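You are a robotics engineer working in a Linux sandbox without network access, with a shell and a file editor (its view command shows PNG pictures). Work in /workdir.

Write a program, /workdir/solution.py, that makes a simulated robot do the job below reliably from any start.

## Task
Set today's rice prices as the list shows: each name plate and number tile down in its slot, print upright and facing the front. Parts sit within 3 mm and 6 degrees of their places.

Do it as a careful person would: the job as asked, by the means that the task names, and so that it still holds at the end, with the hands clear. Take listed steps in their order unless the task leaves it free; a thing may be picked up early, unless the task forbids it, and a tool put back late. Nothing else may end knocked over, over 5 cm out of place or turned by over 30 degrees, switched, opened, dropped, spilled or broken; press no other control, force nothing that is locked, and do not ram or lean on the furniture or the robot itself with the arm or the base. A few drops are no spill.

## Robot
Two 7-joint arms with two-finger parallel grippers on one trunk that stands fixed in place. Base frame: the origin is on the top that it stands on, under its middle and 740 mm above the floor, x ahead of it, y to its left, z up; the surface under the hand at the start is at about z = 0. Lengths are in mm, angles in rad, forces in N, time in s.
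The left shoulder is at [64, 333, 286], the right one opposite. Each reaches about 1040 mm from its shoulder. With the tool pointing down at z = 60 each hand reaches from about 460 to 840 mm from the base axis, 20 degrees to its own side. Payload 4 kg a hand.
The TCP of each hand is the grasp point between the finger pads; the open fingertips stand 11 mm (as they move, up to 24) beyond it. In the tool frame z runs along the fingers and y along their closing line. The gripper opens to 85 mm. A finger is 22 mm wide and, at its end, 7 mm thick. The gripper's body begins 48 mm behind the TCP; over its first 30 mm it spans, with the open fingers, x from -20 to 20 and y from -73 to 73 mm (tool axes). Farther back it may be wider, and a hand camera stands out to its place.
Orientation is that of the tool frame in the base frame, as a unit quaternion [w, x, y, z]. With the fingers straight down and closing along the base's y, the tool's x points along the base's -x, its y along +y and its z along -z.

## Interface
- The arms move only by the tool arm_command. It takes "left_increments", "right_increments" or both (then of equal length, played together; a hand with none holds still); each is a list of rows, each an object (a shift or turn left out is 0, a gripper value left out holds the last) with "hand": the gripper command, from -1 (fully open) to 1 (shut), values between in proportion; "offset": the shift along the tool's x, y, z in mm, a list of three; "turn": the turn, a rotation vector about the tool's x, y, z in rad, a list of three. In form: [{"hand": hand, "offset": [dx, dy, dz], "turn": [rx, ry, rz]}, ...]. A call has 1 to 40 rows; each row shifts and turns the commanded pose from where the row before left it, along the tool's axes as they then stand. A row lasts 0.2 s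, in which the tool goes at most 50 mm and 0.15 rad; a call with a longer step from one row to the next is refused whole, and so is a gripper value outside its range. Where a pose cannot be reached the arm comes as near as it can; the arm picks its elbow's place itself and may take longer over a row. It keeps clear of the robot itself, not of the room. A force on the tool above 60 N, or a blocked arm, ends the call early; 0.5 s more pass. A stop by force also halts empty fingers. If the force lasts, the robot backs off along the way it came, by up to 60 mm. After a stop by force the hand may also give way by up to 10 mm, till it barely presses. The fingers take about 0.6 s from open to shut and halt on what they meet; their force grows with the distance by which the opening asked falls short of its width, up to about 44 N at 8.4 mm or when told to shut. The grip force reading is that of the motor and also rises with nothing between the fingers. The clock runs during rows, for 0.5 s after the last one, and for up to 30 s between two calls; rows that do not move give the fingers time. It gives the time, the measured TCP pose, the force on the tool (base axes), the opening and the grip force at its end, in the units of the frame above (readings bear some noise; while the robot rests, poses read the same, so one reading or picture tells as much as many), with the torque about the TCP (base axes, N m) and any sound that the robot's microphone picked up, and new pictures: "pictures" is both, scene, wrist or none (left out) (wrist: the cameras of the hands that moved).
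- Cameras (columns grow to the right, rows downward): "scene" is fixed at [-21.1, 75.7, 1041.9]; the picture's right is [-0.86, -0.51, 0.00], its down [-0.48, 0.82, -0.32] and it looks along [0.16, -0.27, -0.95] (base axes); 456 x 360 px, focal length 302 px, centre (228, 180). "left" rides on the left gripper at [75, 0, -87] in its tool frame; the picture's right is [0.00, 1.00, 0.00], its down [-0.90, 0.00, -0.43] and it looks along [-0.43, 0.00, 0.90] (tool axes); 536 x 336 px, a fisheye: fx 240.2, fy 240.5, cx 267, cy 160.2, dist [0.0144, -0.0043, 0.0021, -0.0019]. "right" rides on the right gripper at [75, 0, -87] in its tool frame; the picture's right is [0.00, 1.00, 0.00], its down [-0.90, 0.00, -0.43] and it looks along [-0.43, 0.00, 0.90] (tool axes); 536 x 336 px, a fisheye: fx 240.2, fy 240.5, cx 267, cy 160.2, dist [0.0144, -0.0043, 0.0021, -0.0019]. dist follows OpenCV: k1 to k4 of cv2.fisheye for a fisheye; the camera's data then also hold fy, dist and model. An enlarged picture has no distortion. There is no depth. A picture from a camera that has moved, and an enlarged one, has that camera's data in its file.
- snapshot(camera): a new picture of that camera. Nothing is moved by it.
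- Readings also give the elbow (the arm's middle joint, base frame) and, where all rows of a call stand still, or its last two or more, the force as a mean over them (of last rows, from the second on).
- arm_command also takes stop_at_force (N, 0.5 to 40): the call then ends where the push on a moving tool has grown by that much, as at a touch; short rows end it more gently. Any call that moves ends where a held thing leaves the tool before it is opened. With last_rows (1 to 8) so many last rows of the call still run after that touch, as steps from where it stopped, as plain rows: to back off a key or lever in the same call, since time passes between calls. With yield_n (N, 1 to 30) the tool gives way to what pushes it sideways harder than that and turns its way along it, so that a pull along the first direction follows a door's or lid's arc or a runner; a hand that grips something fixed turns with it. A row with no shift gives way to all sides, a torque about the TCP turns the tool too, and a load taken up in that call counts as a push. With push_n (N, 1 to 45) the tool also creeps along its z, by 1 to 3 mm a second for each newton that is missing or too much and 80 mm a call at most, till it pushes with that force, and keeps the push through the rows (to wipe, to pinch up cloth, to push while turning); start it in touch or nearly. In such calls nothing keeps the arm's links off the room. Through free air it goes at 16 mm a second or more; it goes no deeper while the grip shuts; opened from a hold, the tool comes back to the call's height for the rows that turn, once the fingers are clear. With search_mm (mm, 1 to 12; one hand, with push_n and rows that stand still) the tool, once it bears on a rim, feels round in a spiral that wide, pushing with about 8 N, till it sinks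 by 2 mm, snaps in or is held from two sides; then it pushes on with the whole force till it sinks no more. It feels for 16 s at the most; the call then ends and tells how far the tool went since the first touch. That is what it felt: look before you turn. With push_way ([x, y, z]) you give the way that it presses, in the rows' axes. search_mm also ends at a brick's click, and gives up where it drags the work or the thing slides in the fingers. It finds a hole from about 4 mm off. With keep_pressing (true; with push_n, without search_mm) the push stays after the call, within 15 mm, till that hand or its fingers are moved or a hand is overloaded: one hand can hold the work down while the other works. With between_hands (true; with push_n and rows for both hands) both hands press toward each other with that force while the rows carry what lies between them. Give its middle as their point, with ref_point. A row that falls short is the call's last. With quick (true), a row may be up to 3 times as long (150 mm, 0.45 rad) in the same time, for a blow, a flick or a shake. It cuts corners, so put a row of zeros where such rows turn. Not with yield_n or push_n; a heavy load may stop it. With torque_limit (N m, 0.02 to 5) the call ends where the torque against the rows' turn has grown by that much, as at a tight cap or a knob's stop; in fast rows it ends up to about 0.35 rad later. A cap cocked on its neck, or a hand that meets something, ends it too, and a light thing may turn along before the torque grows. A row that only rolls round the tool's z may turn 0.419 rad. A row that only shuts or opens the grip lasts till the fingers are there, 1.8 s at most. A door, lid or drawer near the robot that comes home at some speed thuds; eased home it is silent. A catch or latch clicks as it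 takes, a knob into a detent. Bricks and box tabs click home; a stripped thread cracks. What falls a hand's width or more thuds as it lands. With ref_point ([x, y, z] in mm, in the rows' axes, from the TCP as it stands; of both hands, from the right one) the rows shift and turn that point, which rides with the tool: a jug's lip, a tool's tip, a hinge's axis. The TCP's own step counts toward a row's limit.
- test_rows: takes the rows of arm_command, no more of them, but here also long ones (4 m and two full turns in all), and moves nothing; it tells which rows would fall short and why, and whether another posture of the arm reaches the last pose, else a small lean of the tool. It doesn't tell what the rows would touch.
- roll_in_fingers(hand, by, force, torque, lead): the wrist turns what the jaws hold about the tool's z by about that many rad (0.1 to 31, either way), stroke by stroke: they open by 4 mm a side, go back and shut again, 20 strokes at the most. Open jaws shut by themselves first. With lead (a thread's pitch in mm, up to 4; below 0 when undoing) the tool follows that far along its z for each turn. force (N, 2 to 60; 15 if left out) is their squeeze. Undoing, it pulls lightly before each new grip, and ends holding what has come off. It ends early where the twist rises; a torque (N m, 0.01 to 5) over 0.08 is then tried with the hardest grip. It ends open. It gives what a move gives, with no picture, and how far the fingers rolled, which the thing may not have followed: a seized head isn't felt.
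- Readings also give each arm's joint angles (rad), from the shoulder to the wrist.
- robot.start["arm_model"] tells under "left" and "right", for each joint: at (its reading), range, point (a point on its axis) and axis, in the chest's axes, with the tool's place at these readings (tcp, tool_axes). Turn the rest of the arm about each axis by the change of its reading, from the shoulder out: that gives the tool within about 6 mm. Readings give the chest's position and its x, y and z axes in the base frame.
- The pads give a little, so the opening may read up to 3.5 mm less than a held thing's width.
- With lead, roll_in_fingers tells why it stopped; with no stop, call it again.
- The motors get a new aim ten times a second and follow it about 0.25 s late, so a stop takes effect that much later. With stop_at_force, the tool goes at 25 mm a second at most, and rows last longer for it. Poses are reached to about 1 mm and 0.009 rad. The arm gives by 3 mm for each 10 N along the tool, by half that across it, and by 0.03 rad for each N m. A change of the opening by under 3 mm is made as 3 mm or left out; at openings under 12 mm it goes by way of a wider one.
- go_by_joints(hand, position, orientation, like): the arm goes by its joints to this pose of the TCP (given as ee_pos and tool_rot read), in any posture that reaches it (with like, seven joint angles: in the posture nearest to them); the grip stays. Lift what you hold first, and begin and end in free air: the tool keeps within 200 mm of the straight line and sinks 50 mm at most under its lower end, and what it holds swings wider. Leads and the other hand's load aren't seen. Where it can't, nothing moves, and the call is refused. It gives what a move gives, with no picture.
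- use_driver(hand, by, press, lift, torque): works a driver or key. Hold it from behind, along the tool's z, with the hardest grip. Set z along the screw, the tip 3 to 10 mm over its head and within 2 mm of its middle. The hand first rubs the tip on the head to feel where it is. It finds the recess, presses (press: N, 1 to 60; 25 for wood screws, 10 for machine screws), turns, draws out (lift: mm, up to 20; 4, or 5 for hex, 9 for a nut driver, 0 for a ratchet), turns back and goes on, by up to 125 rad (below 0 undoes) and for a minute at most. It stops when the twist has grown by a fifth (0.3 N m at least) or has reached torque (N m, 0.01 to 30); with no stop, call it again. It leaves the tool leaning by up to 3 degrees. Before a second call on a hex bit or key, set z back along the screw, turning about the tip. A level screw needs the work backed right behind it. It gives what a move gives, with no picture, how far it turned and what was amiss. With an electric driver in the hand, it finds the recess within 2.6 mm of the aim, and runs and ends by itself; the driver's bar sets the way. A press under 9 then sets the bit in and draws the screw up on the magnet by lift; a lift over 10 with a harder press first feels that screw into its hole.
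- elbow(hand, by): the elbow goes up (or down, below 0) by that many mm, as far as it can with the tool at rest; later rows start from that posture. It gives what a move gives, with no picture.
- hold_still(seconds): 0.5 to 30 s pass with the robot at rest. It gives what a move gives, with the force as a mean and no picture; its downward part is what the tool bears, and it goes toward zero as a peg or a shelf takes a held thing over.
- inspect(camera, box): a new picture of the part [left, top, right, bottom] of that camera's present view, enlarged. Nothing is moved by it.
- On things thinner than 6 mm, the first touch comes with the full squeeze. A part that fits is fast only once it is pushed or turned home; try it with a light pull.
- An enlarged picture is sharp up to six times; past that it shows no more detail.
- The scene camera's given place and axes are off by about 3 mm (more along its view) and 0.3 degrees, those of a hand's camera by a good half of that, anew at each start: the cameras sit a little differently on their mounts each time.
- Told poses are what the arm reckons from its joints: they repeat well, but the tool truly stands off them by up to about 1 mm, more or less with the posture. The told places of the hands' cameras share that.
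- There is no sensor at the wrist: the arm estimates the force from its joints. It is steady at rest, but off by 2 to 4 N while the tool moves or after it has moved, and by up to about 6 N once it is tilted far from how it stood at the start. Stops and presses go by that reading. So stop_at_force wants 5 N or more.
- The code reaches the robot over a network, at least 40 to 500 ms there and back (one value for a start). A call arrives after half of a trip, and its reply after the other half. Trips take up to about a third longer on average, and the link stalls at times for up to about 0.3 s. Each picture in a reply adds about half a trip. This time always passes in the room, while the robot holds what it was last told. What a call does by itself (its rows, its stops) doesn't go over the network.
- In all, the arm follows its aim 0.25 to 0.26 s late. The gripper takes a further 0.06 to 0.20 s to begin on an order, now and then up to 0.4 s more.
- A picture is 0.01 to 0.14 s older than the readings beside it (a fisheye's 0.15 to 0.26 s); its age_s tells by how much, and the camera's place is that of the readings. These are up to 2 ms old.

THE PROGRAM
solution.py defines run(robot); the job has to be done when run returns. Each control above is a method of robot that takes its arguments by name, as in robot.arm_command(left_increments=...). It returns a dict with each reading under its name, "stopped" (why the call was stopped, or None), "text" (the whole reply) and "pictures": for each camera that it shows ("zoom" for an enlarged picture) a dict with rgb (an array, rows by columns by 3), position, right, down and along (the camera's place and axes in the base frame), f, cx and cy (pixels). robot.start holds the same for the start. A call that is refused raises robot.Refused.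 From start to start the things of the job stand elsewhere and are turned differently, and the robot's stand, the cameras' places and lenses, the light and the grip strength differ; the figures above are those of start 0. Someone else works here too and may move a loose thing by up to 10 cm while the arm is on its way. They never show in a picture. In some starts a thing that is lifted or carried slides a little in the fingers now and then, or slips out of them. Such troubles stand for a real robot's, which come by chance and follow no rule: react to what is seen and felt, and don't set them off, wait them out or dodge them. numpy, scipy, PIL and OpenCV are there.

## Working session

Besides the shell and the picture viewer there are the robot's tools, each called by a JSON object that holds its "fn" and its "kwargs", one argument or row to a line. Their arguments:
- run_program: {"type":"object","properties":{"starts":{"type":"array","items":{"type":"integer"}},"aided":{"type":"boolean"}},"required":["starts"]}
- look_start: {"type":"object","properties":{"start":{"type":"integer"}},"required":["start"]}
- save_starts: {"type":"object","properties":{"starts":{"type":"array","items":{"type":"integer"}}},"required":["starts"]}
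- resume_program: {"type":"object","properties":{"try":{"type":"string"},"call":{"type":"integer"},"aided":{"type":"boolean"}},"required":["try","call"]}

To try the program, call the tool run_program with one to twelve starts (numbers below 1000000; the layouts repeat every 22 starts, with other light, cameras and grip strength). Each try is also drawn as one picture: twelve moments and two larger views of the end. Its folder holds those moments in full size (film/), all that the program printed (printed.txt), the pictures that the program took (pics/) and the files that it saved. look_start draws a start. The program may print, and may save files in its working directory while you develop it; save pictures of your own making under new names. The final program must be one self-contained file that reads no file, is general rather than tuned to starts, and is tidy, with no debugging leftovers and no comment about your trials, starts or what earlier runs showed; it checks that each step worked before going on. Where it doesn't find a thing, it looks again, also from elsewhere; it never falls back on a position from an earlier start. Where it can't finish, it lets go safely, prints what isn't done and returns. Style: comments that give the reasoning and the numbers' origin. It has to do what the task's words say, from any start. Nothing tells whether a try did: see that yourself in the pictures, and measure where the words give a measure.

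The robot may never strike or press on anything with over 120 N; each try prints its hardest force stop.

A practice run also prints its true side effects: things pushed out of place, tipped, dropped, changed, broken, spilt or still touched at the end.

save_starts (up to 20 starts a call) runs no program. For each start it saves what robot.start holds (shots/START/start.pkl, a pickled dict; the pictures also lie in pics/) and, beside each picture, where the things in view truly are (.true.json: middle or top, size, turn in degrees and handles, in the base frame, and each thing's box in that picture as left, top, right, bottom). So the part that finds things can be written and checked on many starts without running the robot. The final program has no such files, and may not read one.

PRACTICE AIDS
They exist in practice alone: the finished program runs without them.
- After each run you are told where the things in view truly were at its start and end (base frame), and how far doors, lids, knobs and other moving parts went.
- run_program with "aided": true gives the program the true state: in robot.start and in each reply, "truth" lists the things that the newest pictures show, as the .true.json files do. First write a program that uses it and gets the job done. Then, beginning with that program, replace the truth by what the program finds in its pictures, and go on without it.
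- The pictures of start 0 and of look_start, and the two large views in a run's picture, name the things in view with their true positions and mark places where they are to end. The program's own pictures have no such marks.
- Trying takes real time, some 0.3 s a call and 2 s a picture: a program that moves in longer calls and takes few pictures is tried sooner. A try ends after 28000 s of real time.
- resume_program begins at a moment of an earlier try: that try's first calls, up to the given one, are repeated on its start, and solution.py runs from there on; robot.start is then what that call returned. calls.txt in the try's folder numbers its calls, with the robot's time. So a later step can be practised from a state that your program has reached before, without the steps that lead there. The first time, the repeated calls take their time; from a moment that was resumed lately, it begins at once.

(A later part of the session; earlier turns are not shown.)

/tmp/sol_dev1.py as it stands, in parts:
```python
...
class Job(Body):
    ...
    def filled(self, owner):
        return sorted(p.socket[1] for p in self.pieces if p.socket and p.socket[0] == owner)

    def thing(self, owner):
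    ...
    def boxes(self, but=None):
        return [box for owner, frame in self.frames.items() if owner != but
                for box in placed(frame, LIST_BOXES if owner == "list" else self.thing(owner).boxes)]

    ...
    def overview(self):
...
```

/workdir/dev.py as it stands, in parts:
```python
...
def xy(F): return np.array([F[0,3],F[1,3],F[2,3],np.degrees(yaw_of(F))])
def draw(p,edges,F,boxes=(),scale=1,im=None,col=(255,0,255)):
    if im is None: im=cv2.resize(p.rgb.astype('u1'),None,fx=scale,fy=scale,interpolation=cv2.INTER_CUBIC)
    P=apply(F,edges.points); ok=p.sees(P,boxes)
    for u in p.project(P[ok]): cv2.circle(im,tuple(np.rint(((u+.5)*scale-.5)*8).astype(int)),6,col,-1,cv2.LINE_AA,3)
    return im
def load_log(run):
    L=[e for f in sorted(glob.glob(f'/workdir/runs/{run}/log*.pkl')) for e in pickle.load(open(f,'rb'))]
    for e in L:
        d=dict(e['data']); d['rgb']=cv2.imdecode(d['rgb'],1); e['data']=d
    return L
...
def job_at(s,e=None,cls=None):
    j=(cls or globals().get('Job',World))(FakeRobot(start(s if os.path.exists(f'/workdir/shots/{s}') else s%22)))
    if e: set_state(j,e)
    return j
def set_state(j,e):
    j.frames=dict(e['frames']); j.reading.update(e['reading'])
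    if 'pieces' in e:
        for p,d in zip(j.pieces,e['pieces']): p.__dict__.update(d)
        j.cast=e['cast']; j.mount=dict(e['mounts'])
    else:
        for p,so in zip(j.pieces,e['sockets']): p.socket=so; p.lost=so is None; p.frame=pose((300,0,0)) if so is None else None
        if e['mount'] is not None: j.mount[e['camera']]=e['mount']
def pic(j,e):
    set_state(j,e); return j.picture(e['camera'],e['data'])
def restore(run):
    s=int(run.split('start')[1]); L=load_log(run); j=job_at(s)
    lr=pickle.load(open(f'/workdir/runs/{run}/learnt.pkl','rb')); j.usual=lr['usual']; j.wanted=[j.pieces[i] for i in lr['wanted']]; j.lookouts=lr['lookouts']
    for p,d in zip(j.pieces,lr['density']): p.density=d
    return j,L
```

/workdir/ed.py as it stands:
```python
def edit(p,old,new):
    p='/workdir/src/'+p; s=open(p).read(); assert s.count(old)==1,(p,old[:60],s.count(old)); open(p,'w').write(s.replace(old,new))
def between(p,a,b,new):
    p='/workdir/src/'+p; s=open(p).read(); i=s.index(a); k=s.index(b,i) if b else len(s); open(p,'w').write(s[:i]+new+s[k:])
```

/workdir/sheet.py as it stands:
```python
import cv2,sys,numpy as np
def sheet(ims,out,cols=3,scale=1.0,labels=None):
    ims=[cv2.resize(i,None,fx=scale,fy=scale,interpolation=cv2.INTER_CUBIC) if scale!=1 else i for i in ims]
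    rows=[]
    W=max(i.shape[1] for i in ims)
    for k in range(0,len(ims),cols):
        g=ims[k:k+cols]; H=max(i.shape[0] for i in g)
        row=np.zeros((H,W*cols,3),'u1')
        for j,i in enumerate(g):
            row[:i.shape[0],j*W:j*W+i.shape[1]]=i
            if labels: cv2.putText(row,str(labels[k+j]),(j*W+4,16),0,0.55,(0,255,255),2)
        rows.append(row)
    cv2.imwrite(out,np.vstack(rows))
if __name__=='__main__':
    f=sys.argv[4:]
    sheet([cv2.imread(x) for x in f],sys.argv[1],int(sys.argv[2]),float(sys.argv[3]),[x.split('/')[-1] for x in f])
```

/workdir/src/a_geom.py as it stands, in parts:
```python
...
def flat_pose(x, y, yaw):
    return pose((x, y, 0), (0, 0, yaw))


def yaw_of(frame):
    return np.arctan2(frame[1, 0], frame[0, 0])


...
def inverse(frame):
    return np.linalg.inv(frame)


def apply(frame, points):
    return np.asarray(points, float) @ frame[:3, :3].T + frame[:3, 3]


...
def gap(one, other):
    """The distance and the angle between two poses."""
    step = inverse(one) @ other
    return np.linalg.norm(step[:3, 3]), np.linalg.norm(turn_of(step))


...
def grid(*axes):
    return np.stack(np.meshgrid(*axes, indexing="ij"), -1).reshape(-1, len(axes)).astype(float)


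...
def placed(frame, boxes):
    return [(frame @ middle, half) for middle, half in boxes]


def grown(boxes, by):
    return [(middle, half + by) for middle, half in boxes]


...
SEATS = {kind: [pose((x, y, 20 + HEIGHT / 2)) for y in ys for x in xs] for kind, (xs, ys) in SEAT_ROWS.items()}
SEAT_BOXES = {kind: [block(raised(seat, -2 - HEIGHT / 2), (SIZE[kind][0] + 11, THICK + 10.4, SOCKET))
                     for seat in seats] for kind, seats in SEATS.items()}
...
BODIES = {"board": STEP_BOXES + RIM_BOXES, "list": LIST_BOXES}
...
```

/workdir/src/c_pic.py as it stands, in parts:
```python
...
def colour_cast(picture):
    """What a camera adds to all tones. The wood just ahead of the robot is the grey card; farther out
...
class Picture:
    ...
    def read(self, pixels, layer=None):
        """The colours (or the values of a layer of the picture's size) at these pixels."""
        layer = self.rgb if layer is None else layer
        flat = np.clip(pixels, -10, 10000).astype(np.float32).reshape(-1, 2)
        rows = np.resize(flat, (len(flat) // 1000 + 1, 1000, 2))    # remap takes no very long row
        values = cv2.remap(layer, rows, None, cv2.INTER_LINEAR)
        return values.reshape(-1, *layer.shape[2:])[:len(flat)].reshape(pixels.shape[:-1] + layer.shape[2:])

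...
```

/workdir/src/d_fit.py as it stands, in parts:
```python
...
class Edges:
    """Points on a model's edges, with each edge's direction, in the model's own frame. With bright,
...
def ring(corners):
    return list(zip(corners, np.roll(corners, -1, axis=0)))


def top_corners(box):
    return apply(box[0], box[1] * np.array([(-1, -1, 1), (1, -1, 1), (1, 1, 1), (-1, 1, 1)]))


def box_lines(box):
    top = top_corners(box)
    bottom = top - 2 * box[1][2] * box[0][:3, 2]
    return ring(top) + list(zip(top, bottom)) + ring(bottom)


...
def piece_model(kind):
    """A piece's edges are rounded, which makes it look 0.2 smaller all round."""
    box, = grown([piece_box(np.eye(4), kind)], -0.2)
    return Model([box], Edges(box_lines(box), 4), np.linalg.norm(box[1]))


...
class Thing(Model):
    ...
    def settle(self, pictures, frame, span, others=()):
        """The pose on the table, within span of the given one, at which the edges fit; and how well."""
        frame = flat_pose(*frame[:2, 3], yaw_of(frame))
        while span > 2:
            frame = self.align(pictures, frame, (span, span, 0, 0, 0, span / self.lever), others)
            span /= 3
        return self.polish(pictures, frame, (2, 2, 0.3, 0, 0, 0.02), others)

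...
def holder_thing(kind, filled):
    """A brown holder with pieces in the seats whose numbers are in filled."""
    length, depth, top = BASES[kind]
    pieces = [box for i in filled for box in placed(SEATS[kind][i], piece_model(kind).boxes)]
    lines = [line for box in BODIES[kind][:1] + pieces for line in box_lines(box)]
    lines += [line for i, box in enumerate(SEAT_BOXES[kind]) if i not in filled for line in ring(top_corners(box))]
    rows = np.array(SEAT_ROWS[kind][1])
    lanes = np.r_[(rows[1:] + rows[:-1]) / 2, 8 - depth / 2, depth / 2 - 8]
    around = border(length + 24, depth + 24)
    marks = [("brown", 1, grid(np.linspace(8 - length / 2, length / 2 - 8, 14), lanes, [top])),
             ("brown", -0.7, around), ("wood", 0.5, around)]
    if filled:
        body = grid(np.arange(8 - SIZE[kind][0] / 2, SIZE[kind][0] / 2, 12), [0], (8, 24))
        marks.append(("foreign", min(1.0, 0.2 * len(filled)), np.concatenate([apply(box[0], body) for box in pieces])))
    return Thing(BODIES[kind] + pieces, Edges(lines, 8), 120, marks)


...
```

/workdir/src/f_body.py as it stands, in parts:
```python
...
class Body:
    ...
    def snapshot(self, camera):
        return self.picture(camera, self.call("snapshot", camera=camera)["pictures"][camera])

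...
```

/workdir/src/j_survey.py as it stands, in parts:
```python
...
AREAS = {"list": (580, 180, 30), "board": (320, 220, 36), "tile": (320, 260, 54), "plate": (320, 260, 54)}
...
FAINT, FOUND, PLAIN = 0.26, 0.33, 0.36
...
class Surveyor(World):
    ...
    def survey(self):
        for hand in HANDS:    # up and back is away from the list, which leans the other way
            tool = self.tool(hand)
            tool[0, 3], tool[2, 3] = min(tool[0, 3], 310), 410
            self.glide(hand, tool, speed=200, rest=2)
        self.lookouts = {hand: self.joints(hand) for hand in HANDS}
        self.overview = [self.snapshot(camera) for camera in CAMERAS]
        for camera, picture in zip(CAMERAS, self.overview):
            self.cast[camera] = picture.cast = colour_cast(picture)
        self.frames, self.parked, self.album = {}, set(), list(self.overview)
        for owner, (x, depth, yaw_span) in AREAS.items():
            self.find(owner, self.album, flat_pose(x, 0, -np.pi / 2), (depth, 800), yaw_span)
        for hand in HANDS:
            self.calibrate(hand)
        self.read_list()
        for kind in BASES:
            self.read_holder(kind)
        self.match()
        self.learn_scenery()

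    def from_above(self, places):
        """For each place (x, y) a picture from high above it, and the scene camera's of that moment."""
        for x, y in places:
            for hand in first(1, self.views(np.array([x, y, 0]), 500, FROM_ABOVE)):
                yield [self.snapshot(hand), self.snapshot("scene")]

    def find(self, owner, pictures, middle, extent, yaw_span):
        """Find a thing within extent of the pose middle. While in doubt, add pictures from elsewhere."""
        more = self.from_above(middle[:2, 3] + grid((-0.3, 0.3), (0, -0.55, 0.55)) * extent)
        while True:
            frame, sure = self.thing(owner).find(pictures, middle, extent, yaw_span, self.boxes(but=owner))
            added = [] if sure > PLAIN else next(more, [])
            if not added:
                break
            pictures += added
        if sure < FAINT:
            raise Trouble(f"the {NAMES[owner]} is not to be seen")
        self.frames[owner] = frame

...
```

View /workdir/view/a.png

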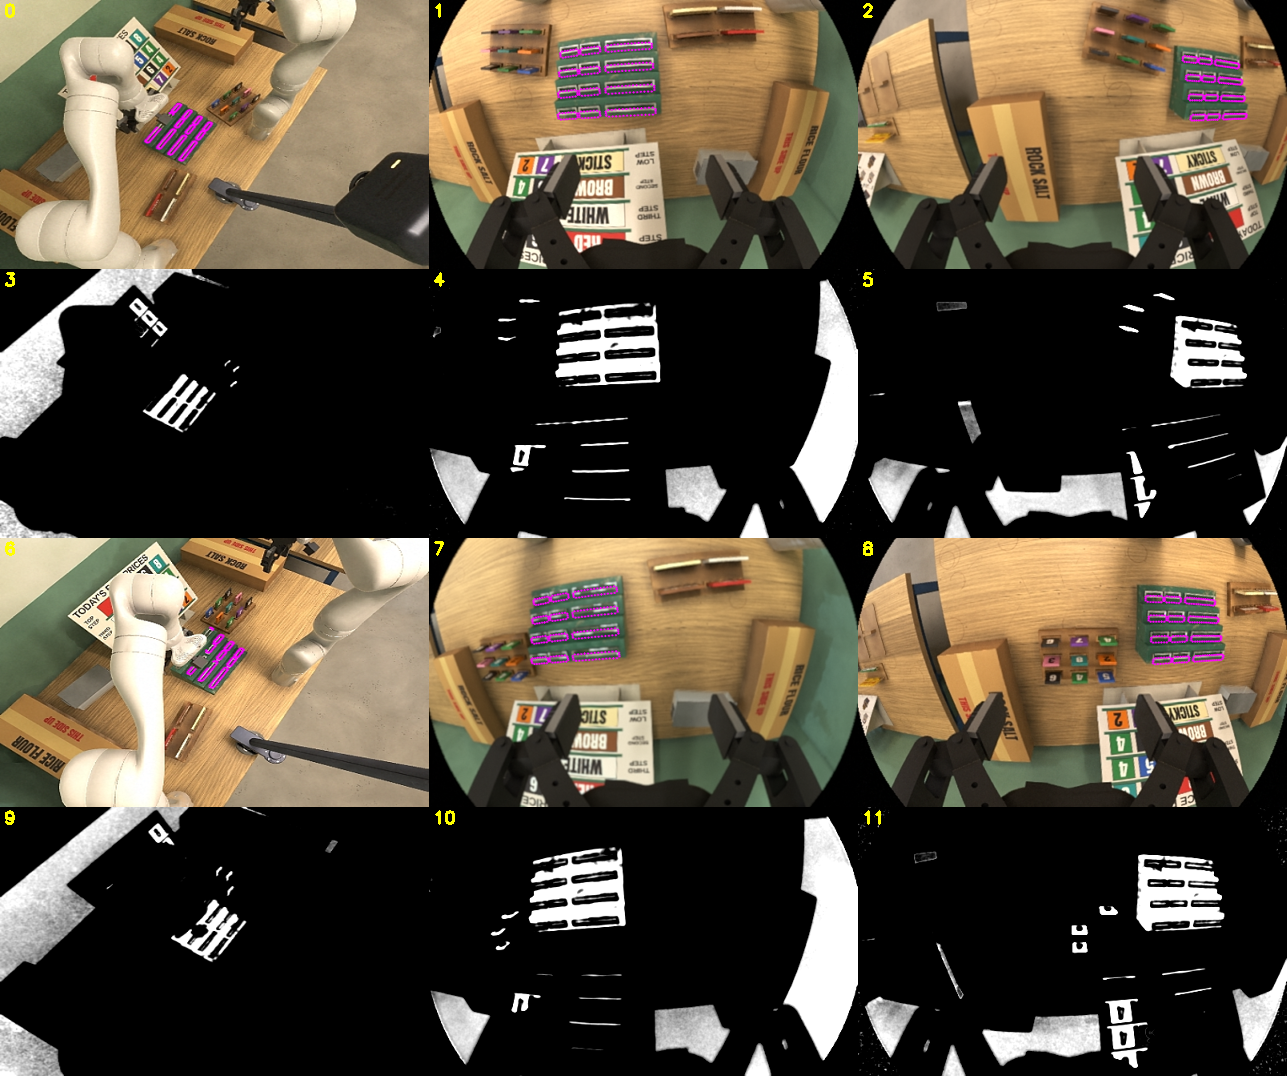

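```bash
cd /workdir && cat > t46.py <<'E'
from dev import *
for run in sys.argv[1:]:
    s=int(run.split('start')[1]); L=load_log(run); j=job_at(s); P=[pic(j,e) for e in L[:3]]
    for p in P: p.cast=colour_cast(p)
    known=L[-1]['frames']; S=P[0]; P=P[1:]
    j.frames={}; out=[]
    for owner,(x,depth,ys) in AREAS.items():
        T=j.thing(owner); F,sure=T.find(P,flat_pose(x,0,-np.pi/2),(depth,800),ys,j.boxes(but=owner)); G,su=T.settle([S],F,16,j.boxes(but=owner))
        out.append(f"{owner} {sure:.2f} err {gap(F,known[owner])[0] if owner in known else -1:.1f} scene {(G-F)[:2,3].round()}"); j.frames[owner]=F
    print(run,' | '.join(out))
E
OMP_NUM_THREADS=1 python3 t46.py 016_start22 016_start23 016_start17 016_start18 016_start19 016_start24 016_start25 016_start26 016_start27 016_start28 016_start29 016_start30 015_start12 015_start15 015_start16 014_start10 014_start11 014_start2 009_start8 009_start9 009_start13 009_start14 008_start{1,3,4,5,6,7}
cat > t50.py <<'E'
from dev import *
j,L=restore('016_start19'); ims=[]
for i in (46,49):
    z,h,s=[pic(j,L[k]) for k in (i,i+1,i+2)]; set_state(j,L[i]); T=j.thing('plate'); o=j.boxes(but='plate')
    F,su=T.settle([z],j.frames['plate'],6,o); print(xy(j.frames['plate']),xy(F),su)
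    for P in ([h,s],[h]):
        G,sure=T.find(P,j.frames['plate'],(130,130),45,o); print('   ',xy(G),sure)
    ims+=[draw(z,T.edges,F,placed(F,T.boxes))[...,::-1],draw(h,T.edges,G,placed(G,T.boxes))[...,::-1]]
sheet(ims,'/workdir/view/a.png',2,1,range(4))
E
OMP_NUM_THREADS=1 python3 t50.py
```

```text
016_start22 list 0.87 err -1.0 scene [ 8. -3.] | board 0.63 err -1.0 scene [ 9. -2.] | tile 0.67 err -1.0 scene [ 8. -2.] | plate 0.66 err -1.0 scene [ 8. -2.]
016_start23 list 0.88 err -1.0 scene [4. 5.] | board 0.54 err -1.0 scene [8. 9.] | tile 0.62 err -1.0 scene [ 6. 12.] | plate 0.69 err -1.0 scene [5. 7.]
016_start17 list 0.91 err 0.1 scene [ 4. -1.] | board 0.71 err 4.4 scene [3. 2.] | tile 0.73 err 5.1 scene [1. 0.] | plate 0.68 err 4.1 scene [1. 4.]
016_start18 list 0.84 err 6.2 scene [6. 5.] | board 0.55 err 1.1 scene [5. 7.] | tile 0.64 err 0.9 scene [4. 6.] | plate 0.67 err 0.8 scene [ 3. 10.]
016_start19 list 0.92 err 0.3 scene [ 4. -2.] | board 0.75 err 1.7 scene [ 2. -1.] | tile 0.70 err 0.3 scene [ 2. -2.] | plate 0.69 err 2.8 scene [0. 0.]
016_start24 list 0.83 err 1.7 scene [5. 7.] | board 0.70 err 3.4 scene [4. 7.] | tile 0.66 err 2.9 scene [3. 5.] | plate 0.61 err 3.4 scene [3. 9.]
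016_start25 list 0.82 err 0.7 scene [-4.  2.] | board 0.63 err 3.0 scene [-3.  2.] | tile 0.62 err 3.0 scene [-2.  1.] | plate 0.57 err 2.1 scene [-4. -1.]
016_start26 list 0.92 err 0.8 scene [-7. -1.] | board 0.67 err 3.3 scene [-3. -2.] | tile 0.69 err 2.8 scene [-3. -3.] | plate 0.54 err 4.5 scene [-6. -2.]
016_start27 list 0.89 err 0.8 scene [2. 3.] | board 0.61 err 2.5 scene [1. 4.] | tile 0.65 err 2.3 scene [2. 4.] | plate 0.68 err 2.0 scene [0. 4.]
016_start28 list 0.91 err 0.5 scene [18. -5.] | board 0.68 err 1.8 scene [13.  0.] | tile 0.69 err 1.7 scene [15. -6.] | plate 0.62 err 1.5 scene [10.  3.]
016_start29 list 0.86 err 2.1 scene [ 8. -8.] | board 0.61 err 1.6 scene [ 5. -6.] | tile 0.71 err 3.9 scene [ 6. -6.] | plate 0.62 err 1.6 scene [ 4. -4.]
016_start30 list 0.91 err 0.7 scene [4. 0.] | board 0.69 err 3.2 scene [5. 1.] | tile 0.69 err 3.1 scene [4. 1.] | plate 0.56 err 1.5 scene [4. 0.]
015_start12 list 0.85 err 0.3 scene [6. 1.] | board 0.65 err 0.2 scene [4. 1.] | tile 0.65 err 1.4 scene [3. 1.] | plate 0.55 err 15.7 scene [-11.  13.]
015_start15 list 0.83 err 0.5 scene [1. 1.] | board 0.50 err 3.6 scene [4. 0.] | tile 0.63 err 5.9 scene [5. 2.] | plate 0.57 err 1.1 scene [-0.  2.]
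015_start16 list 0.89 err 0.4 scene [ 2. -1.] | board 0.68 err 3.2 scene [ 0. -1.] | tile 0.65 err 2.8 scene [ 1. -2.] | plate 0.66 err 3.7 scene [-2.  0.]
014_start10 list 0.88 err 0.6 scene [ 12. -14.] | board 0.68 err 1.9 scene [12. -9.] | tile 0.69 err 1.6 scene [ 12. -11.] | plate 0.65 err 2.9 scene [ 5. -4.]
014_start11 list 0.85 err 0.0 scene [-1.  1.] | board 0.63 err 3.3 scene [4. 2.] | tile 0.53 err 3.2 scene [7. 2.] | plate 0.65 err 1.3 scene [6. 0.]
014_start2 list 0.87 err 0.4 scene [ 2. 10.] | board 0.63 err 2.5 scene [1. 6.] | tile 0.69 err 3.0 scene [5. 7.] | plate 0.58 err 3.1 scene [1. 6.]
009_start8 list 0.89 err 0.7 scene [1. 2.] | board 0.63 err 2.1 scene [-1.  3.] | tile 0.67 err 2.3 scene [-2.  1.] | plate 0.55 err 2.6 scene [-4.  4.]
009_start9 list 0.89 err 0.8 scene [ 9. -3.] | board 0.64 err 0.3 scene [ 7. -2.] | tile 0.59 err 0.9 scene [ 8. -3.] | plate 0.68 err 1.9 scene [ 7. -2.]
009_start13 list 0.82 err 2.4 scene [-3.  2.] | board 0.65 err 1.4 scene [-1.  1.] | tile 0.65 err 2.2 scene [-1.  2.] | plate 0.58 err 2.4 scene [0. 0.]
009_start14 list 0.87 err 0.4 scene [ 5. -1.] | board 0.62 err 1.3 scene [4. 3.] | tile 0.66 err 1.6 scene [4. 1.] | plate 0.64 err 2.8 scene [4. 5.]
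008_start1 list 0.82 err 2.6 scene [-4.  4.] | board 0.66 err 3.5 scene [2. 4.] | tile 0.64 err 2.6 scene [4. 2.] | plate 0.59 err 2.6 scene [-0.  1.]
008_start3 list 0.80 err 4.1 scene [10.  5.] | board 0.66 err 2.9 scene [3. 7.] | tile 0.61 err 3.1 scene [4. 8.] | plate 0.58 err 3.9 scene [1. 9.]
008_start4 list 0.80 err 1.1 scene [3. 7.] | board 0.57 err 1.5 scene [4. 7.] | tile 0.61 err 2.9 scene [5. 6.] | plate 0.59 err 1.3 scene [2. 6.]
008_start5 list 0.91 err 0.7 scene [ 1. -1.] | board 0.70 err 1.6 scene [2. 0.] | tile 0.64 err 1.4 scene [ 3. -2.] | plate 0.71 err 3.5 scene [ 1. -1.]
008_start6 list 0.83 err 0.6 scene [ 8. -3.] | board 0.57 err 5.3 scene [8. 0.] | tile 0.68 err 6.1 scene [ 7. -2.] | plate 0.51 err 5.4 scene [8. 1.]
008_start7 list 0.80 err 1.0 scene [ 3. -1.] | board 0.65 err 3.2 scene [ 1. -0.] | tile 0.71 err 2.7 scene [ 2. -3.] | plate 0.64 err 4.1 scene [ 1. -0.]
[150.26 -27.09   0.03 -96.72] [ 146.86  -24.97   -0.29 -100.22] 0.528737981284019
    [153.22 -27.64   0.01 -95.42] 0.4485193449025763
    [169.29 -16.97   0.02 -88.09] 0.4373295565526709
[153.22 -27.64   0.01 -95.42] [156.33 -23.01  -0.04 -94.37] 0.39457895675038357
    [153.31 -27.75  -0.01 -95.16] 0.4421012953811015
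    [168.77 -16.92  -0.03 -88.13] 0.45425969950901146
```

View /workdir/view/a.png

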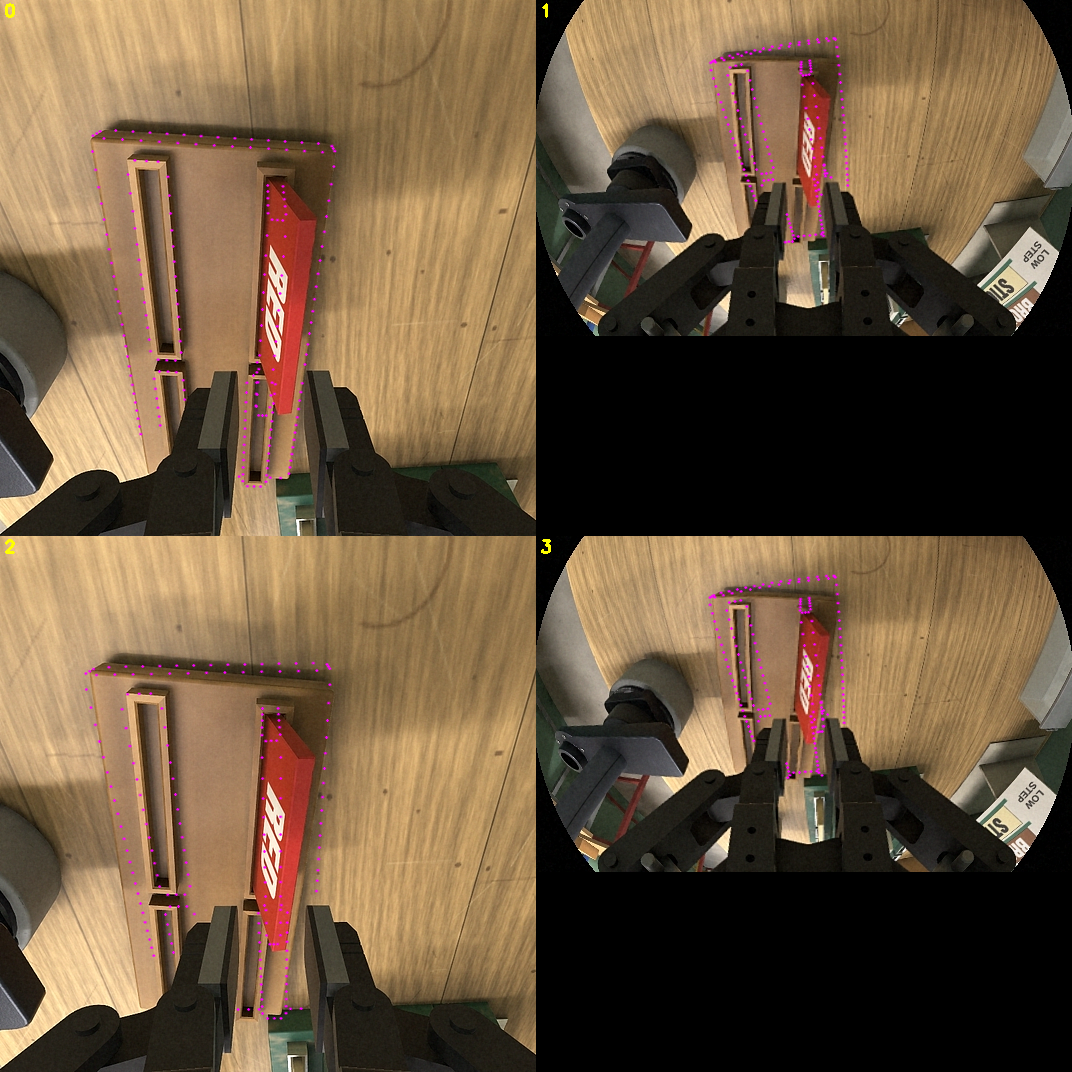

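```bash
cd /workdir && cat > t51.py <<'E'
from dev import *
def holder2(kind, filled):
    T=holder_thing(kind,filled)
    lines=box_lines(BODIES[kind][0])+[line for box in SEAT_BOXES[kind] for line in ring(top_corners(box))]
    T.edges=Edges(lines,8); return T
R={}
for run in sys.argv[1:]:
    j,L=restore(run); out=open(f'runs/{run}/out.txt').read()
    import re
    for m in re.finditer(r"p(\d+)\] measure \('(plate|tile)', (\d)\)",out):
        i,o,n=int(m[1]),m[2],int(m[3]); e=L[i]
        if e['data'].get('model')=='fisheye' or e['camera']=='scene': continue
        z=pic(j,e); filled=[p.socket[1] for p in j.pieces if p.socket and p.socket[0]==o]
        if n not in filled: continue
        row=[]
        for T in (holder_thing(o,filled),holder2(o,filled)):
            F,su=T.settle([z],j.frames[o],6,j.boxes(but=o)); S=F@SEATS[o][n]
            t=min(e['truth'],key=lambda t:np.linalg.norm(np.array(t.get('centre',[0,0,0]))-S[:3,3]))
            row+=[su,*apply(inverse(S),t['centre'])[:2],(np.degrees(yaw_of(F))-t['yaw']+90)%180-90]
        R.setdefault((o,len(filled)),[]).append(row)
for k in sorted(R):
    A=np.array(R[k]); print(k,len(A),'min sup',A[:,[0,4]].min(0),'mean',A[:,[0,4]].mean(0),'rms',np.sqrt((A[:,[1,2,3,5,6,7]]**2).mean(0)),'max',np.abs(A[:,[1,2,3,5,6,7]]).max(0))
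E
OMP_NUM_THREADS=1 python3 t51.py 016_start17 016_start18 016_start24 016_start25 016_start26 016_start27 016_start28 016_start29 016_start30 014_start10 014_start11 014_start2 015_start16
```

```text
('plate', 1) 13 min sup [0.6  0.47] mean [0.66 0.56] rms [0.68 0.51 0.4  0.7  3.15 0.38] max [1.45 1.09 0.69 1.42 4.97 0.7 ]
('plate', 2) 13 min sup [0.53 0.37] mean [0.64 0.5 ] rms [0.54 0.48 0.39 0.7  2.45 0.49] max [1.53 1.35 0.65 1.54 4.41 0.83]
('plate', 3) 13 min sup [0.62 0.49] mean [0.69 0.55] rms [0.85 0.5  0.37 0.9  2.45 0.4 ] max [1.78 1.14 0.87 1.95 5.06 0.95]
('plate', 4) 13 min sup [0.51 0.28] mean [0.58 0.4 ] rms [0.64 0.42 0.4  0.81 3.77 0.37] max [1.86 0.88 0.9  2.3  5.08 0.9 ]
('tile', 2) 14 min sup [0.59 0.5 ] mean [0.65 0.57] rms [0.89 1.41 0.36 0.9  1.41 0.36] max [2.4  5.09 0.56 2.37 5.06 0.56]
('tile', 3) 13 min sup [0.53 0.43] mean [0.6  0.54] rms [0.62 0.44 0.39 0.67 0.49 0.4 ] max [1.38 0.99 0.57 1.42 0.92 0.59]
('tile', 4) 12 min sup [0.52 0.41] mean [0.64 0.57] rms [0.65 0.55 0.42 0.65 0.6  0.42] max [1.67 1.23 0.79 1.67 1.31 0.79]
('tile', 5) 13 min sup [0.5  0.35] mean [0.65 0.53] rms [0.38 0.44 0.4  0.43 1.09 0.38] max [1.13 0.79 0.8  0.98 3.54 0.8 ]
('tile', 6) 13 min sup [0.45 0.28] mean [0.63 0.48] rms [0.73 0.54 0.43 0.75 2.37 0.41] max [1.52 1.2  0.86 1.51 4.2  0.82]
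('tile', 7) 13 min sup [0.53 0.41] mean [0.69 0.5 ] rms [0.53 0.59 0.43 0.65 2.23 0.4 ] max [1.31 1.03 0.88 1.68 4.46 0.82]
('tile', 8) 13 min sup [0.47 0.26] mean [0.64 0.44] rms [0.55 0.72 0.42 0.64 2.38 0.42] max [1.22 1.25 0.88 1.41 4.53 0.77]
('tile', 9) 13 min sup [0.48 0.31] mean [0.63 0.45] rms [0.46 0.56 0.42 0.53 2.79 0.41] max [1.1  0.83 0.87 1.24 4.26 0.81]
```

```bash
cd /workdir && python3 - <<'E'
s=open('t51.py').read()
s=s.replace('''    lines=box_lines(BODIES[kind][0])+[line for box in SEAT_BOXES[kind] for line in ring(top_corners(box))]
    T.edges=Edges(lines,8); return T''','''    lines=box_lines(BODIES[kind][0])+[line for i,box in enumerate(SEAT_BOXES[kind]) for b in ([box]+grown([box],(-4,-4,0))) if i not in filled for line in ring(top_corners(b))]
    if w: lines+=[line for i in filled for box in placed(SEATS[kind][i], piece_model(kind).boxes) for line in box_lines(box)]
    T.edges=Edges(lines,8); return T''').replace('def holder2(kind, filled)','def holder2(kind, filled,w)').replace('(holder_thing(o,filled),holder2(o,filled))','(holder2(o,filled,1),holder2(o,filled,0))').replace("        R.setdefault","        if abs(row[2])>2: print(run,i,row)\n        R.setdefault")
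open('t51.py','w').write(s)
E
OMP_NUM_THREADS=1 python3 t51.py 016_start17 016_start18 016_start19 016_start24 016_start25 016_start26 016_start27 016_start28 016_start29 016_start30 014_start10 014_start11 014_start2 015_start16
```

```text
016_start17 60 [np.float64(0.640509606983773), np.float64(0.7970359064639183), np.float64(5.217395388230841), np.float64(-0.01548019190119021), np.float64(0.663185126215375), np.float64(0.7958105139328495), np.float64(5.215526298821771), np.float64(-0.027632002631307273)]
('plate', 1) 13 min sup [0.66 0.64] mean [0.7  0.69] rms [0.67 0.51 0.39 0.7  0.5  0.38] max [1.38 1.05 0.69 1.44 1.04 0.67]
('plate', 2) 14 min sup [0.56 0.51] mean [0.66 0.63] rms [0.6  0.51 0.41 0.72 0.6  0.43] max [1.53 1.38 0.63 1.68 1.29 0.73]
('plate', 3) 14 min sup [0.65 0.59] mean [0.7  0.67] rms [0.79 0.61 0.38 0.84 0.65 0.4 ] max [1.54 1.37 0.93 1.62 1.45 1.02]
('plate', 4) 14 min sup [0.51 0.29] mean [0.58 0.43] rms [0.65 0.42 0.4  1.07 2.42 0.48] max [1.86 0.88 0.9  2.92 6.45 1.01]
('tile', 2) 15 min sup [0.62 0.62] mean [0.69 0.68] rms [0.85 1.43 0.36 0.86 1.44 0.35] max [2.28 5.22 0.55 2.27 5.22 0.54]
('tile', 3) 14 min sup [0.56 0.52] mean [0.63 0.62] rms [0.55 0.46 0.38 0.66 0.51 0.38] max [1.17 1.12 0.57 1.44 1.25 0.52]
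('tile', 4) 13 min sup [0.56 0.57] mean [0.68 0.68] rms [0.67 0.54 0.43 0.65 0.58 0.43] max [1.69 1.08 0.85 1.72 0.99 0.87]
('tile', 5) 14 min sup [0.54 0.54] mean [0.69 0.67] rms [0.39 0.5  0.43 0.49 0.51 0.38] max [1.2  0.87 0.83 1.32 1.   0.84]
('tile', 6) 14 min sup [0.48 0.42] mean [0.65 0.61] rms [0.85 0.61 0.41 0.82 0.69 0.43] max [1.88 1.36 0.87 1.68 1.56 0.85]
('tile', 7) 14 min sup [0.55 0.44] mean [0.71 0.65] rms [0.57 0.57 0.41 0.75 1.15 0.5 ] max [1.29 1.03 0.88 1.53 3.5  0.9 ]
('tile', 8) 14 min sup [0.49 0.36] mean [0.65 0.56] rms [0.63 0.73 0.4  0.82 0.8  0.41] max [1.33 1.28 0.85 1.55 1.44 0.76]
('tile', 9) 14 min sup [0.48 0.31] mean [0.64 0.49] rms [0.57 0.62 0.41 0.76 1.44 0.45] max [1.36 1.13 0.87 2.03 5.06 1.03]
```

```bash
cd /workdir && python3 - <<'E'
from ed import *
edit('d_fit.py','''    """A brown holder with pieces in the seats whose numbers are in filled."""''','''    """A brown holder with pieces in the seats whose numbers are in filled. A knocked piece may lean by
    12 degrees in its seat, so the pieces' edges count only where there are enough to outvote one."""''')
edit('d_fit.py','''    lines = [line for box in BODIES[kind][:1] + pieces for line in box_lines(box)]
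    lines += [line for i, box in enumerate(SEAT_BOXES[kind]) if i not in filled for line in ring(top_corners(box))]
''','''    empty = [box for i, box in enumerate(SEAT_BOXES[kind]) if i not in filled]
    lines = [line for box in BODIES[kind][:1] + (pieces if len(pieces) > 2 else []) for line in box_lines(box)]
    lines += [line for box in empty + grown(empty, (-4, -4, 0)) for line in ring(top_corners(box))]    # 4 mm walls
''')
edit('j_survey.py','''        self.frames, self.parked, self.album = {}, set(), list(self.overview)
''','''        # The scene camera may be 15 off at the table, too much for finding things by their edges.
        self.frames, self.parked, self.album = {}, set(), self.overview[1:]
''')
edit('j_survey.py','''        """For each place (x, y) a picture from high above it, and the scene camera's of that moment."""''','''        """For each place (x, y) a picture from high above it."""''')
edit('j_survey.py','''                yield [self.snapshot(hand), self.snapshot("scene")]
''','''                yield self.snapshot(hand)
''')
between('j_survey.py','        more = self.from_above','        if sure < FAINT:','''        more = self.from_above(middle[:2, 3] + grid((-0.3, 0.3), (0, -0.55, 0.55)) * extent)
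        while True:
            frame, sure = self.thing(owner).find(pictures, middle, extent, yaw_span, self.boxes(but=owner))
            added = None if sure > PLAIN else next(more, None)
            if added is None:
                break
            pictures.append(added)
''')
E
cat ed.py; sed -n 45,62p src/j_survey.py
```

```text
def edit(p,old,new):
    p='/workdir/src/'+p; s=open(p).read(); assert s.count(old)==1,(p,old[:60],s.count(old)); open(p,'w').write(s.replace(old,new))
def between(p,a,b,new):
    p='/workdir/src/'+p; s=open(p).read(); i=s.index(a); k=s.index(b,i) if b else len(s); open(p,'w').write(s[:i]+new+s[k:])
        self.read_list()
        for kind in BASES:
            self.read_holder(kind)
        self.match()
        self.learn_scenery()

    def from_above(self, places):
        """For each place (x, y) a picture from high above it."""
        for x, y in places:
            for hand in first(1, self.views(np.array([x, y, 0]), 500, FROM_ABOVE)):
                yield self.snapshot(hand)

    def find(self, owner, pictures, middle, extent, yaw_span):
        """Find a thing within extent of the pose middle. While in doubt, add pictures from elsewhere."""
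        more = self.from_above(middle[:2, 3] + grid((-0.3, 0.3), (0, -0.55, 0.55)) * extent)
        while True:
            frame, sure = self.thing(owner).find(pictures, middle, extent, yaw_span, self.boxes(but=owner))
            added = None if sure > PLAIN else next(more, None)
```

```bash
cd /workdir && cat runs/01[456]_*/out.txt | grep "measure (" | awk '{k=$5; s=$NF; n[k]++; if (s<0.5) a[k]++; if (s<0.45) b[k]++; if (s<0.4) c[k]++} END {for (k in n) print k,n[k],a[k],b[k],c[k]}'; grep -n -B8 -A14 "did not go into" runs/016_start17/out.txt | cut -c1-170 | head -60
```

```text
('plate', 63 1  
('tile', 131 5  
('board', 199   
162-[984s c436 p76]   feel short 1.0 [-0.2  0.9 -0.1] [0.1 0.3 0.1] f [2.3, -1.0, 0.0] None
163-[989s c440 p77]   gauged True ['right'] [ 16.9  -0.  -15.8] [ 0.  20.4 -0. ] against [ 0. 36. 14. 36.] | true number eight tile [-22.5   0.5   8.1] tilt 68/53
164-[989s c440 p77] put ('board', 11) left
165-[1013s c450 p78] measure ('board', 11) moved [ 0.7 -0.1  0.1] [ 0.   0.  -0.2] support 0.70
166-[1018s c452 p78]   feel short 13.8 [10.  -0.5 -9.6] [-0.2  0.7  0.4] f [1.8, -2.0, 2.8] stopped in row 8 (left hand): the force on the tool changed by as much as was 
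167-[1020s c453 p78]   feel short 14.1 [10.2 -0.5 -9.7] [-0.3  0.2  0. ] f [1.8, -2.1, 2.4] stopped in row 4 (left hand): the force on the tool changed by as much as was 
168-   reply arm_command None ['the left tool went since the first touch: [-0.9, 3.0, -3.2]']
169-[1037s c454 p78]   insert False at [-0.47  1.81  8.05]
170:[1039s c456 p78] TROUBLE tile from seat 5: it did not go into the socket
171:tile from seat 5: it did not go into the socket
172-[1039s c456 p78] SHOW
173-[1054s c462 p79]   gauged True ['right'] [-20.7   0.    6.4] [  0.  -25.1   0. ] against [ 0. 36. 14. 36.] | true number eight tile [0.6 0.3 1. ] tilt 48/48
174-[1054s c462 p79] put ('board', 11) left
175-[1064s c467 p80] measure ('board', 11) moved [ 0.3 -0.2 -0.1] [ 0.   0.  -0.1] support 0.69
176-[1070s c471 p80]   feel short 10.5 [  2.7  -0.1 -10.2] [-0.  -0.2  0. ] f [0.9, -0.5, 1.1] stopped in row 8 (left hand): the force on the tool changed by as much as w
177-[1072s c472 p80]   feel short 11.3 [  3.1   0.  -10.9] [0.2 0.3 0.1] f [1.2, -1.1, 1.6] stopped in row 3 (left hand): the force on the tool changed by as much as was 
178-   reply arm_command stopped in row 3 (left hand): it sank and bears again, or is held from two sides; the commanded pose is now the measured one ['the left tool went
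179-[1075s c473 p80]   insert True at [ 0.06  0.44 -1.47]
180-[1079s c476 p81]   top 0.06 | true number eight tile [-0.2  0.7  0.1] tilt 0/0
181-[1079s c476 p81] check
182-[1093s c482 p82]   fit 0.90 [ 1.  -0.1  0.6] [0.5 0.8 0.3] | true sticky rice plate [ 0.2  0.9 -0.4] tilt 0/1
183-[1093s c482 p82]   fit 0.79 [ 0.1 -0.4  0.5] [ 0.2 -0.1 -0.3] | true number seven tile [ 1.   1.8 -0.2] tilt 0/0
184-[1093s c482 p82]   fit 0.83 [-0.1 -0.4  1. ] [ 0.1 -0.  -0.5] | true number two tile [ 1.3  1.6 -0.7] tilt 0/0
185-[1093s c482 p82]   fit 0.61 [ 0.4 -0.4  0.3] [0.4 0.5 0.7] | true brown rice plate [-0.   1.2 -0. ] tilt 0/1
```

```bash
cd /workdir && grep "gauged\|HAND OVER\|SHOW" runs/01[1-6]_*/out.txt | cut -c6-190 | sed 's/against \[[^]]*\]//; s/.out.txt//'
```

```text
012_start2:[398s c180 p34] SHOW
012_start2:[428s c192 p35] SHOW
012_start2:[466s c205 p36]   gauged ['left']  | true number four tile [-0.9  0.5  0.1] tilt 89/89
012_start2:[466s c205 p36] HAND OVER
012_start2:[501s c218 p38]   gauged ('left', 'right')  | true number four tile [-0.   0.6  0.8] tilt 44/44
012_start2:[513s c226 p39]   gauged ['right']  | true number four tile [-0.9  0.1 -0.5] tilt 44/44
012_start2:[918s c429 p74] SHOW
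012_start2:[946s c441 p75] SHOW
012_start2:[976s c454 p76] SHOW
012_start2:[1000s c463 p76] SHOW
012_start2:[1000s c464 p76] SHOW
012_start2:[1000s c465 p76] SHOW
012_start2:[1000s c466 p76] SHOW
012_start2:[1008s c469 p76] SHOW
012_start2:[1028s c478 p77] SHOW
012_start2:[1060s c490 p78]   gauged ['right']  | true number four tile [ 0.4  0.4 -0.3] tilt 158/157
012_start2:[1060s c490 p78] HAND OVER
012_start2:[1085s c496 p78] HAND OVER
012_start2:[1085s c497 p78] HAND OVER
012_start2:[1085s c498 p78] HAND OVER
012_start2:[1085s c499 p78] HAND OVER
012_start2:[1085s c500 p78] HAND OVER
012_start2:[1085s c501 p78] HAND OVER
012_start2:[1085s c502 p78] HAND OVER
012_start2:[1085s c503 p78] HAND OVER
012_start2:[1085s c504 p78] HAND OVER
012_start2:[1085s c505 p78] HAND OVER
012_start2:[1085s c506 p78] HAND OVER
012_start2:[1085s c507 p78] HAND OVER
012_start2:[1318s c556 p86] SHOW
012_start2:[1340s c564 p87]   gauged ['right']  | true number six tile [-1.8 -0.1  0.1] tilt 67/67
012_start2:[1377s c579 p88] SHOW
012_start2:[1399s c587 p89]   gauged ['right']  | true number six tile [-0.4  0.3  0.4] tilt 49/49
012_start2:[1432s c599 p90] SHOW
012_start2:[1452s c608 p91] SHOW
012_start2:[1482s c622 p92] SHOW
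012_start2:[1497s c629 p92] SHOW
012_start2:[1516s c637 p93]   gauged ['right']  | true number six tile [ 0.  -0.1  0.7] tilt 49/49
012_start2:[1550s c648 p94] SHOW
012_start2:[1572s c656 p95]   gauged ['right']  | true number six tile [0.1 0.3 0.4] tilt 49/49
012_start2:[1615s c668 p96] SHOW
012_start2:[1632s c675 p97] SHOW
012_start2:[1660s c688 p98] SHOW
012_start2:[1690s c702 p99] SHOW
012_start2:[1721s c716 p100] SHOW
012_start2:[1752s c729 p101] SHOW
012_start2:[1783s c742 p102]   gauged ['right']  | true number six tile [-0.9 -0.1 -0.2] tilt 49/49
012_start2:[1829s c756 p103] SHOW
012_start2:[1851s c764 p104]   gauged ['right']  | true number six tile [-0.2  0.1 -0.9] tilt 49/49
012_start2:[1894s c776 p105] SHOW
012_start2:[2239s c920 p135] SHOW
012_start2:[2252s c926 p136]   gauged ['right']  | true number four tile [ 0.2 -1.2 -0.6] tilt 110/110
012_start2:[2252s c926 p136] HAND OVER
012_start2:[2293s c938 p138]   gauged ('left', 'right')  | true number four tile [-0.8 -0.3 -0.1] tilt 53/54
012_start2:[2304s c945 p139]   gauged ['left']  | true number four tile [-0.4 -0.7  0.5] tilt 53/54
012_start2:[2389s c996 p141] SHOW
012_start2:[2412s c1006 p142]   gauged ['right']  | true number six tile [-1.7 -0.3 -0.2] tilt 67/67
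012_start2:[2453s c1020 p143] SHOW
012_start2:[2474s c1029 p144]   gauged ['right']  | true number six tile [-1.4 -0.4 -0. ] tilt 67/67
012_start2:[2510s c1043 p145] SHOW
012_start2:[2530s c1051 p146] SHOW
012_start2:[2561s c1064 p147] SHOW
012_start2:[2587s c1075 p148] SHOW
012_start2:[2614s c1086 p149] SHOW
012_start2:[2647s c1098 p150]   gauged ['right']  | true number six tile [-0.3  0.1 -0.4] tilt 49/50
012_start2:[2691s c1110 p151] SHOW
012_start2:[2711s c1118 p152] SHOW
012_start2:[2743s c1132 p153] SHOW
012_start2:[2775s c1146 p154] SHOW
012_start2:[2807s c1160 p155] SHOW
012_start2:[2840s c1174 p156]   gauged ['right']  | true number six tile [-1.   0.2 -0.4] tilt 50/50
012_start2:[2887s c1189 p157] SHOW
012_start2:[2904s c1196 p158] SHOW
012_start2:[2920s c1203 p158] SHOW
012_start2:[2938s c1211 p159] SHOW
012_start2:[2971s c1225 p160]   gauged ['right']  | true number six tile [ 0.  -0.2  0.1] tilt 50/50
012_start2:[3008s c1238 p161] SHOW
012_start2:[3028s c1246 p162]   gauged ['right']  | true number six tile [-0.3  0.1  0.5] tilt 51/51
015_start12:[461s c171 p37] SHOW
015_start12:[489s c182 p38]   gauged True ['left'] [ 0.7 -1.7  0. ] [0.  0.  1.1]  | true number two tile [-1.6  1.8 -0.3] tilt 94/94
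015_start12:[489s c182 p38] HAND OVER
015_start12:[534s c199 p40]   gauged True ('left', 'right') [-1.6  2.2  0. ] [0.  0.  1.6]  | true number two tile [-0.  -0.6  0.3] tilt 67/66
015_start12:[550s c206 p41]   gauged True ['right'] [0.4 0.  0.1] [-0.  -0.1 -0. ]  | true number two tile [-0.1 -0.6  0.5] tilt 66/67
015_start12:[970s c398 p77] SHOW
015_start12:[982s c403 p78]   gauged True ['left'] [ 0.  -0.7  1.8] [   0.  -180.    -0.1]  | true number five tile [-0.   1.1  0.4] tilt 75/74
015_start12:[982s c403 p78] HAND OVER
015_start12:[1016s c416 p80]   gauged True ('left', 'right') [ 0.   3.7 -0.8] [1.8 0.  0. ]  | true number five tile [-0.5 -3.1  0.8] tilt 48/49
015_start12:[1031s c423 p81]   gauged True ['right'] [0.1 0.  0.7] [ 0.  -0.3  0. ]  | true number five tile [-0.2 -1.   0.2] tilt 49/49
015_start12:[2270s c950 p251] HAND OVER
015_start12:[2304s c960 p253]   gauged True ('left', 'right') [-1.3 -1.9  0. ] [ 0.   0.  -0.1]  | true sticky rice plate [-1.3 -0.8 -1.7] tilt 52/52
015_start12:[2319s c967 p254]   gauged True ['left'] [-1.2  0.   0.7] [ 0.  -0.4  0. ]  | true sticky rice plate [-0.4  0.3 -2.6] tilt 52/52
015_start15:[312s c125 p25] HAND OVER
015_start15:[347s c135 p27]   gauged True ('left', 'right') [-0.1  0.  -1. ] [ 0.  -2.7  0. ]  | true number two tile [-0.7  0.   0.3] tilt 58/56
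015_start15:[367s c144 p28]   gauged True ['right'] [-14.4   0.   -4.6] [ 0.  -7.8 -0. ]  | true number two tile [14.3 -0.4  3. ] tilt 58/50
015_start15:[423s c165 p29] SHOW
015_start15:[443s c172 p30]   gauged True ['right'] [14.   0.   4.7] [0.  9.3 0. ]  | true number two tile [ 0.6  0.1 -1.2] tilt 41/41
015_start16:[220s c114 p22] HAND OVER
015_start16:[246s c124 p24]   gauged True ('left', 'right') [-0.  -1.1 -0.4] [-1.7 -0.   0. ]  | true number seven tile [-0.   1.2  0.5] tilt 42/43
015_start16:[260s c131 p25]   gauged True ['right'] [0.3 0.  0.1] [ 0.  -0.1  0. ]  | true number seven tile [-0.6 -0.2 -0.3] tilt 43/43
015_start16:[490s c251 p50] SHOW
015_start16:[522s c263 p51]   gauged True ['right'] [-1.  -2.2  0. ] [-0.   0.  -7.7]  | true number six tile [ 1.7  2.9 -0.2] tilt 90/90
015_start16:[522s c263 p51] HAND OVER
015_start16:[570s c278 p53]   gauged True ('left', 'right') [1.2 2.3 0. ] [ 0.  -0.   9.2]  | true number six tile [-0.3  0.2  0.2] tilt 59/59
015_start16:[587s c287 p54]   gauged True ['left'] [0.8 0.  0.2] [0. 1. 0.]  | true number six tile [-1.2  0.4  0.2] tilt 59/59
016_start17:[214s c91 p19] SHOW
016_start17:[242s c102 p20]   gauged True ['right'] [ 0.4 -0.2 -0. ] [   0. -180.    0.]  | true sticky rice plate [-0.8  0.7  0. ] tilt 135/136
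016_start17:[242s c102 p20] HAND OVER
016_start17:[289s c119 p22]   gauged True ('left', 'right') [-1.7 -0.1  0. ] [-0.   0.  -0.2]  | true sticky rice plate [1.3 0.7 0.2] tilt 57/57
016_start17:[306s c127 p23]   gauged True ['left'] [0.4 0.  0.3] [ 0.  0. -0.]  | true sticky rice plate [ 0.2 -0.2 -0.2] tilt 57/56
016_start17:[946s c421 p74] HAND OVER
016_start17:[972s c431 p76]   gauged True ('left', 'right') [ 2.7  0.  -1.5] [ 0. -3.  0.]  | true number eight tile [-0.7  0.4  0.1] tilt 68/69
016_start17:[989s c440 p77]   gauged True ['right'] [ 16.9  -0.  -15.8] [ 0.  20.4 -0. ]  | true number eight tile [-22.5   0.5   8.1] tilt 68/53
016_start17:[1039s c456 p78] SHOW
016_start17:[1054s c462 p79]   gauged True ['right'] [-20.7   0.    6.4] [  0.  -25.1   0. ]  | true number eight tile [0.6 0.3 1. ] tilt 48/48
016_start17:[1131s c494 p83] HAND OVER
016_start17:[1161s c504 p85]   gauged True ('left', 'right') [-3.7 -4.3 -0. ] [  0.   -0.  -22.1]  | true number six tile [-0.1 -2.4 -1.1] tilt 17/16
016_start17:[1176s c511 p86]   gauged True ['right'] [-1.  -0.  -0.6] [-0.   0.2 -0. ]  | true number six tile [ 0.9 -0.3  0.4] tilt 16/16
```

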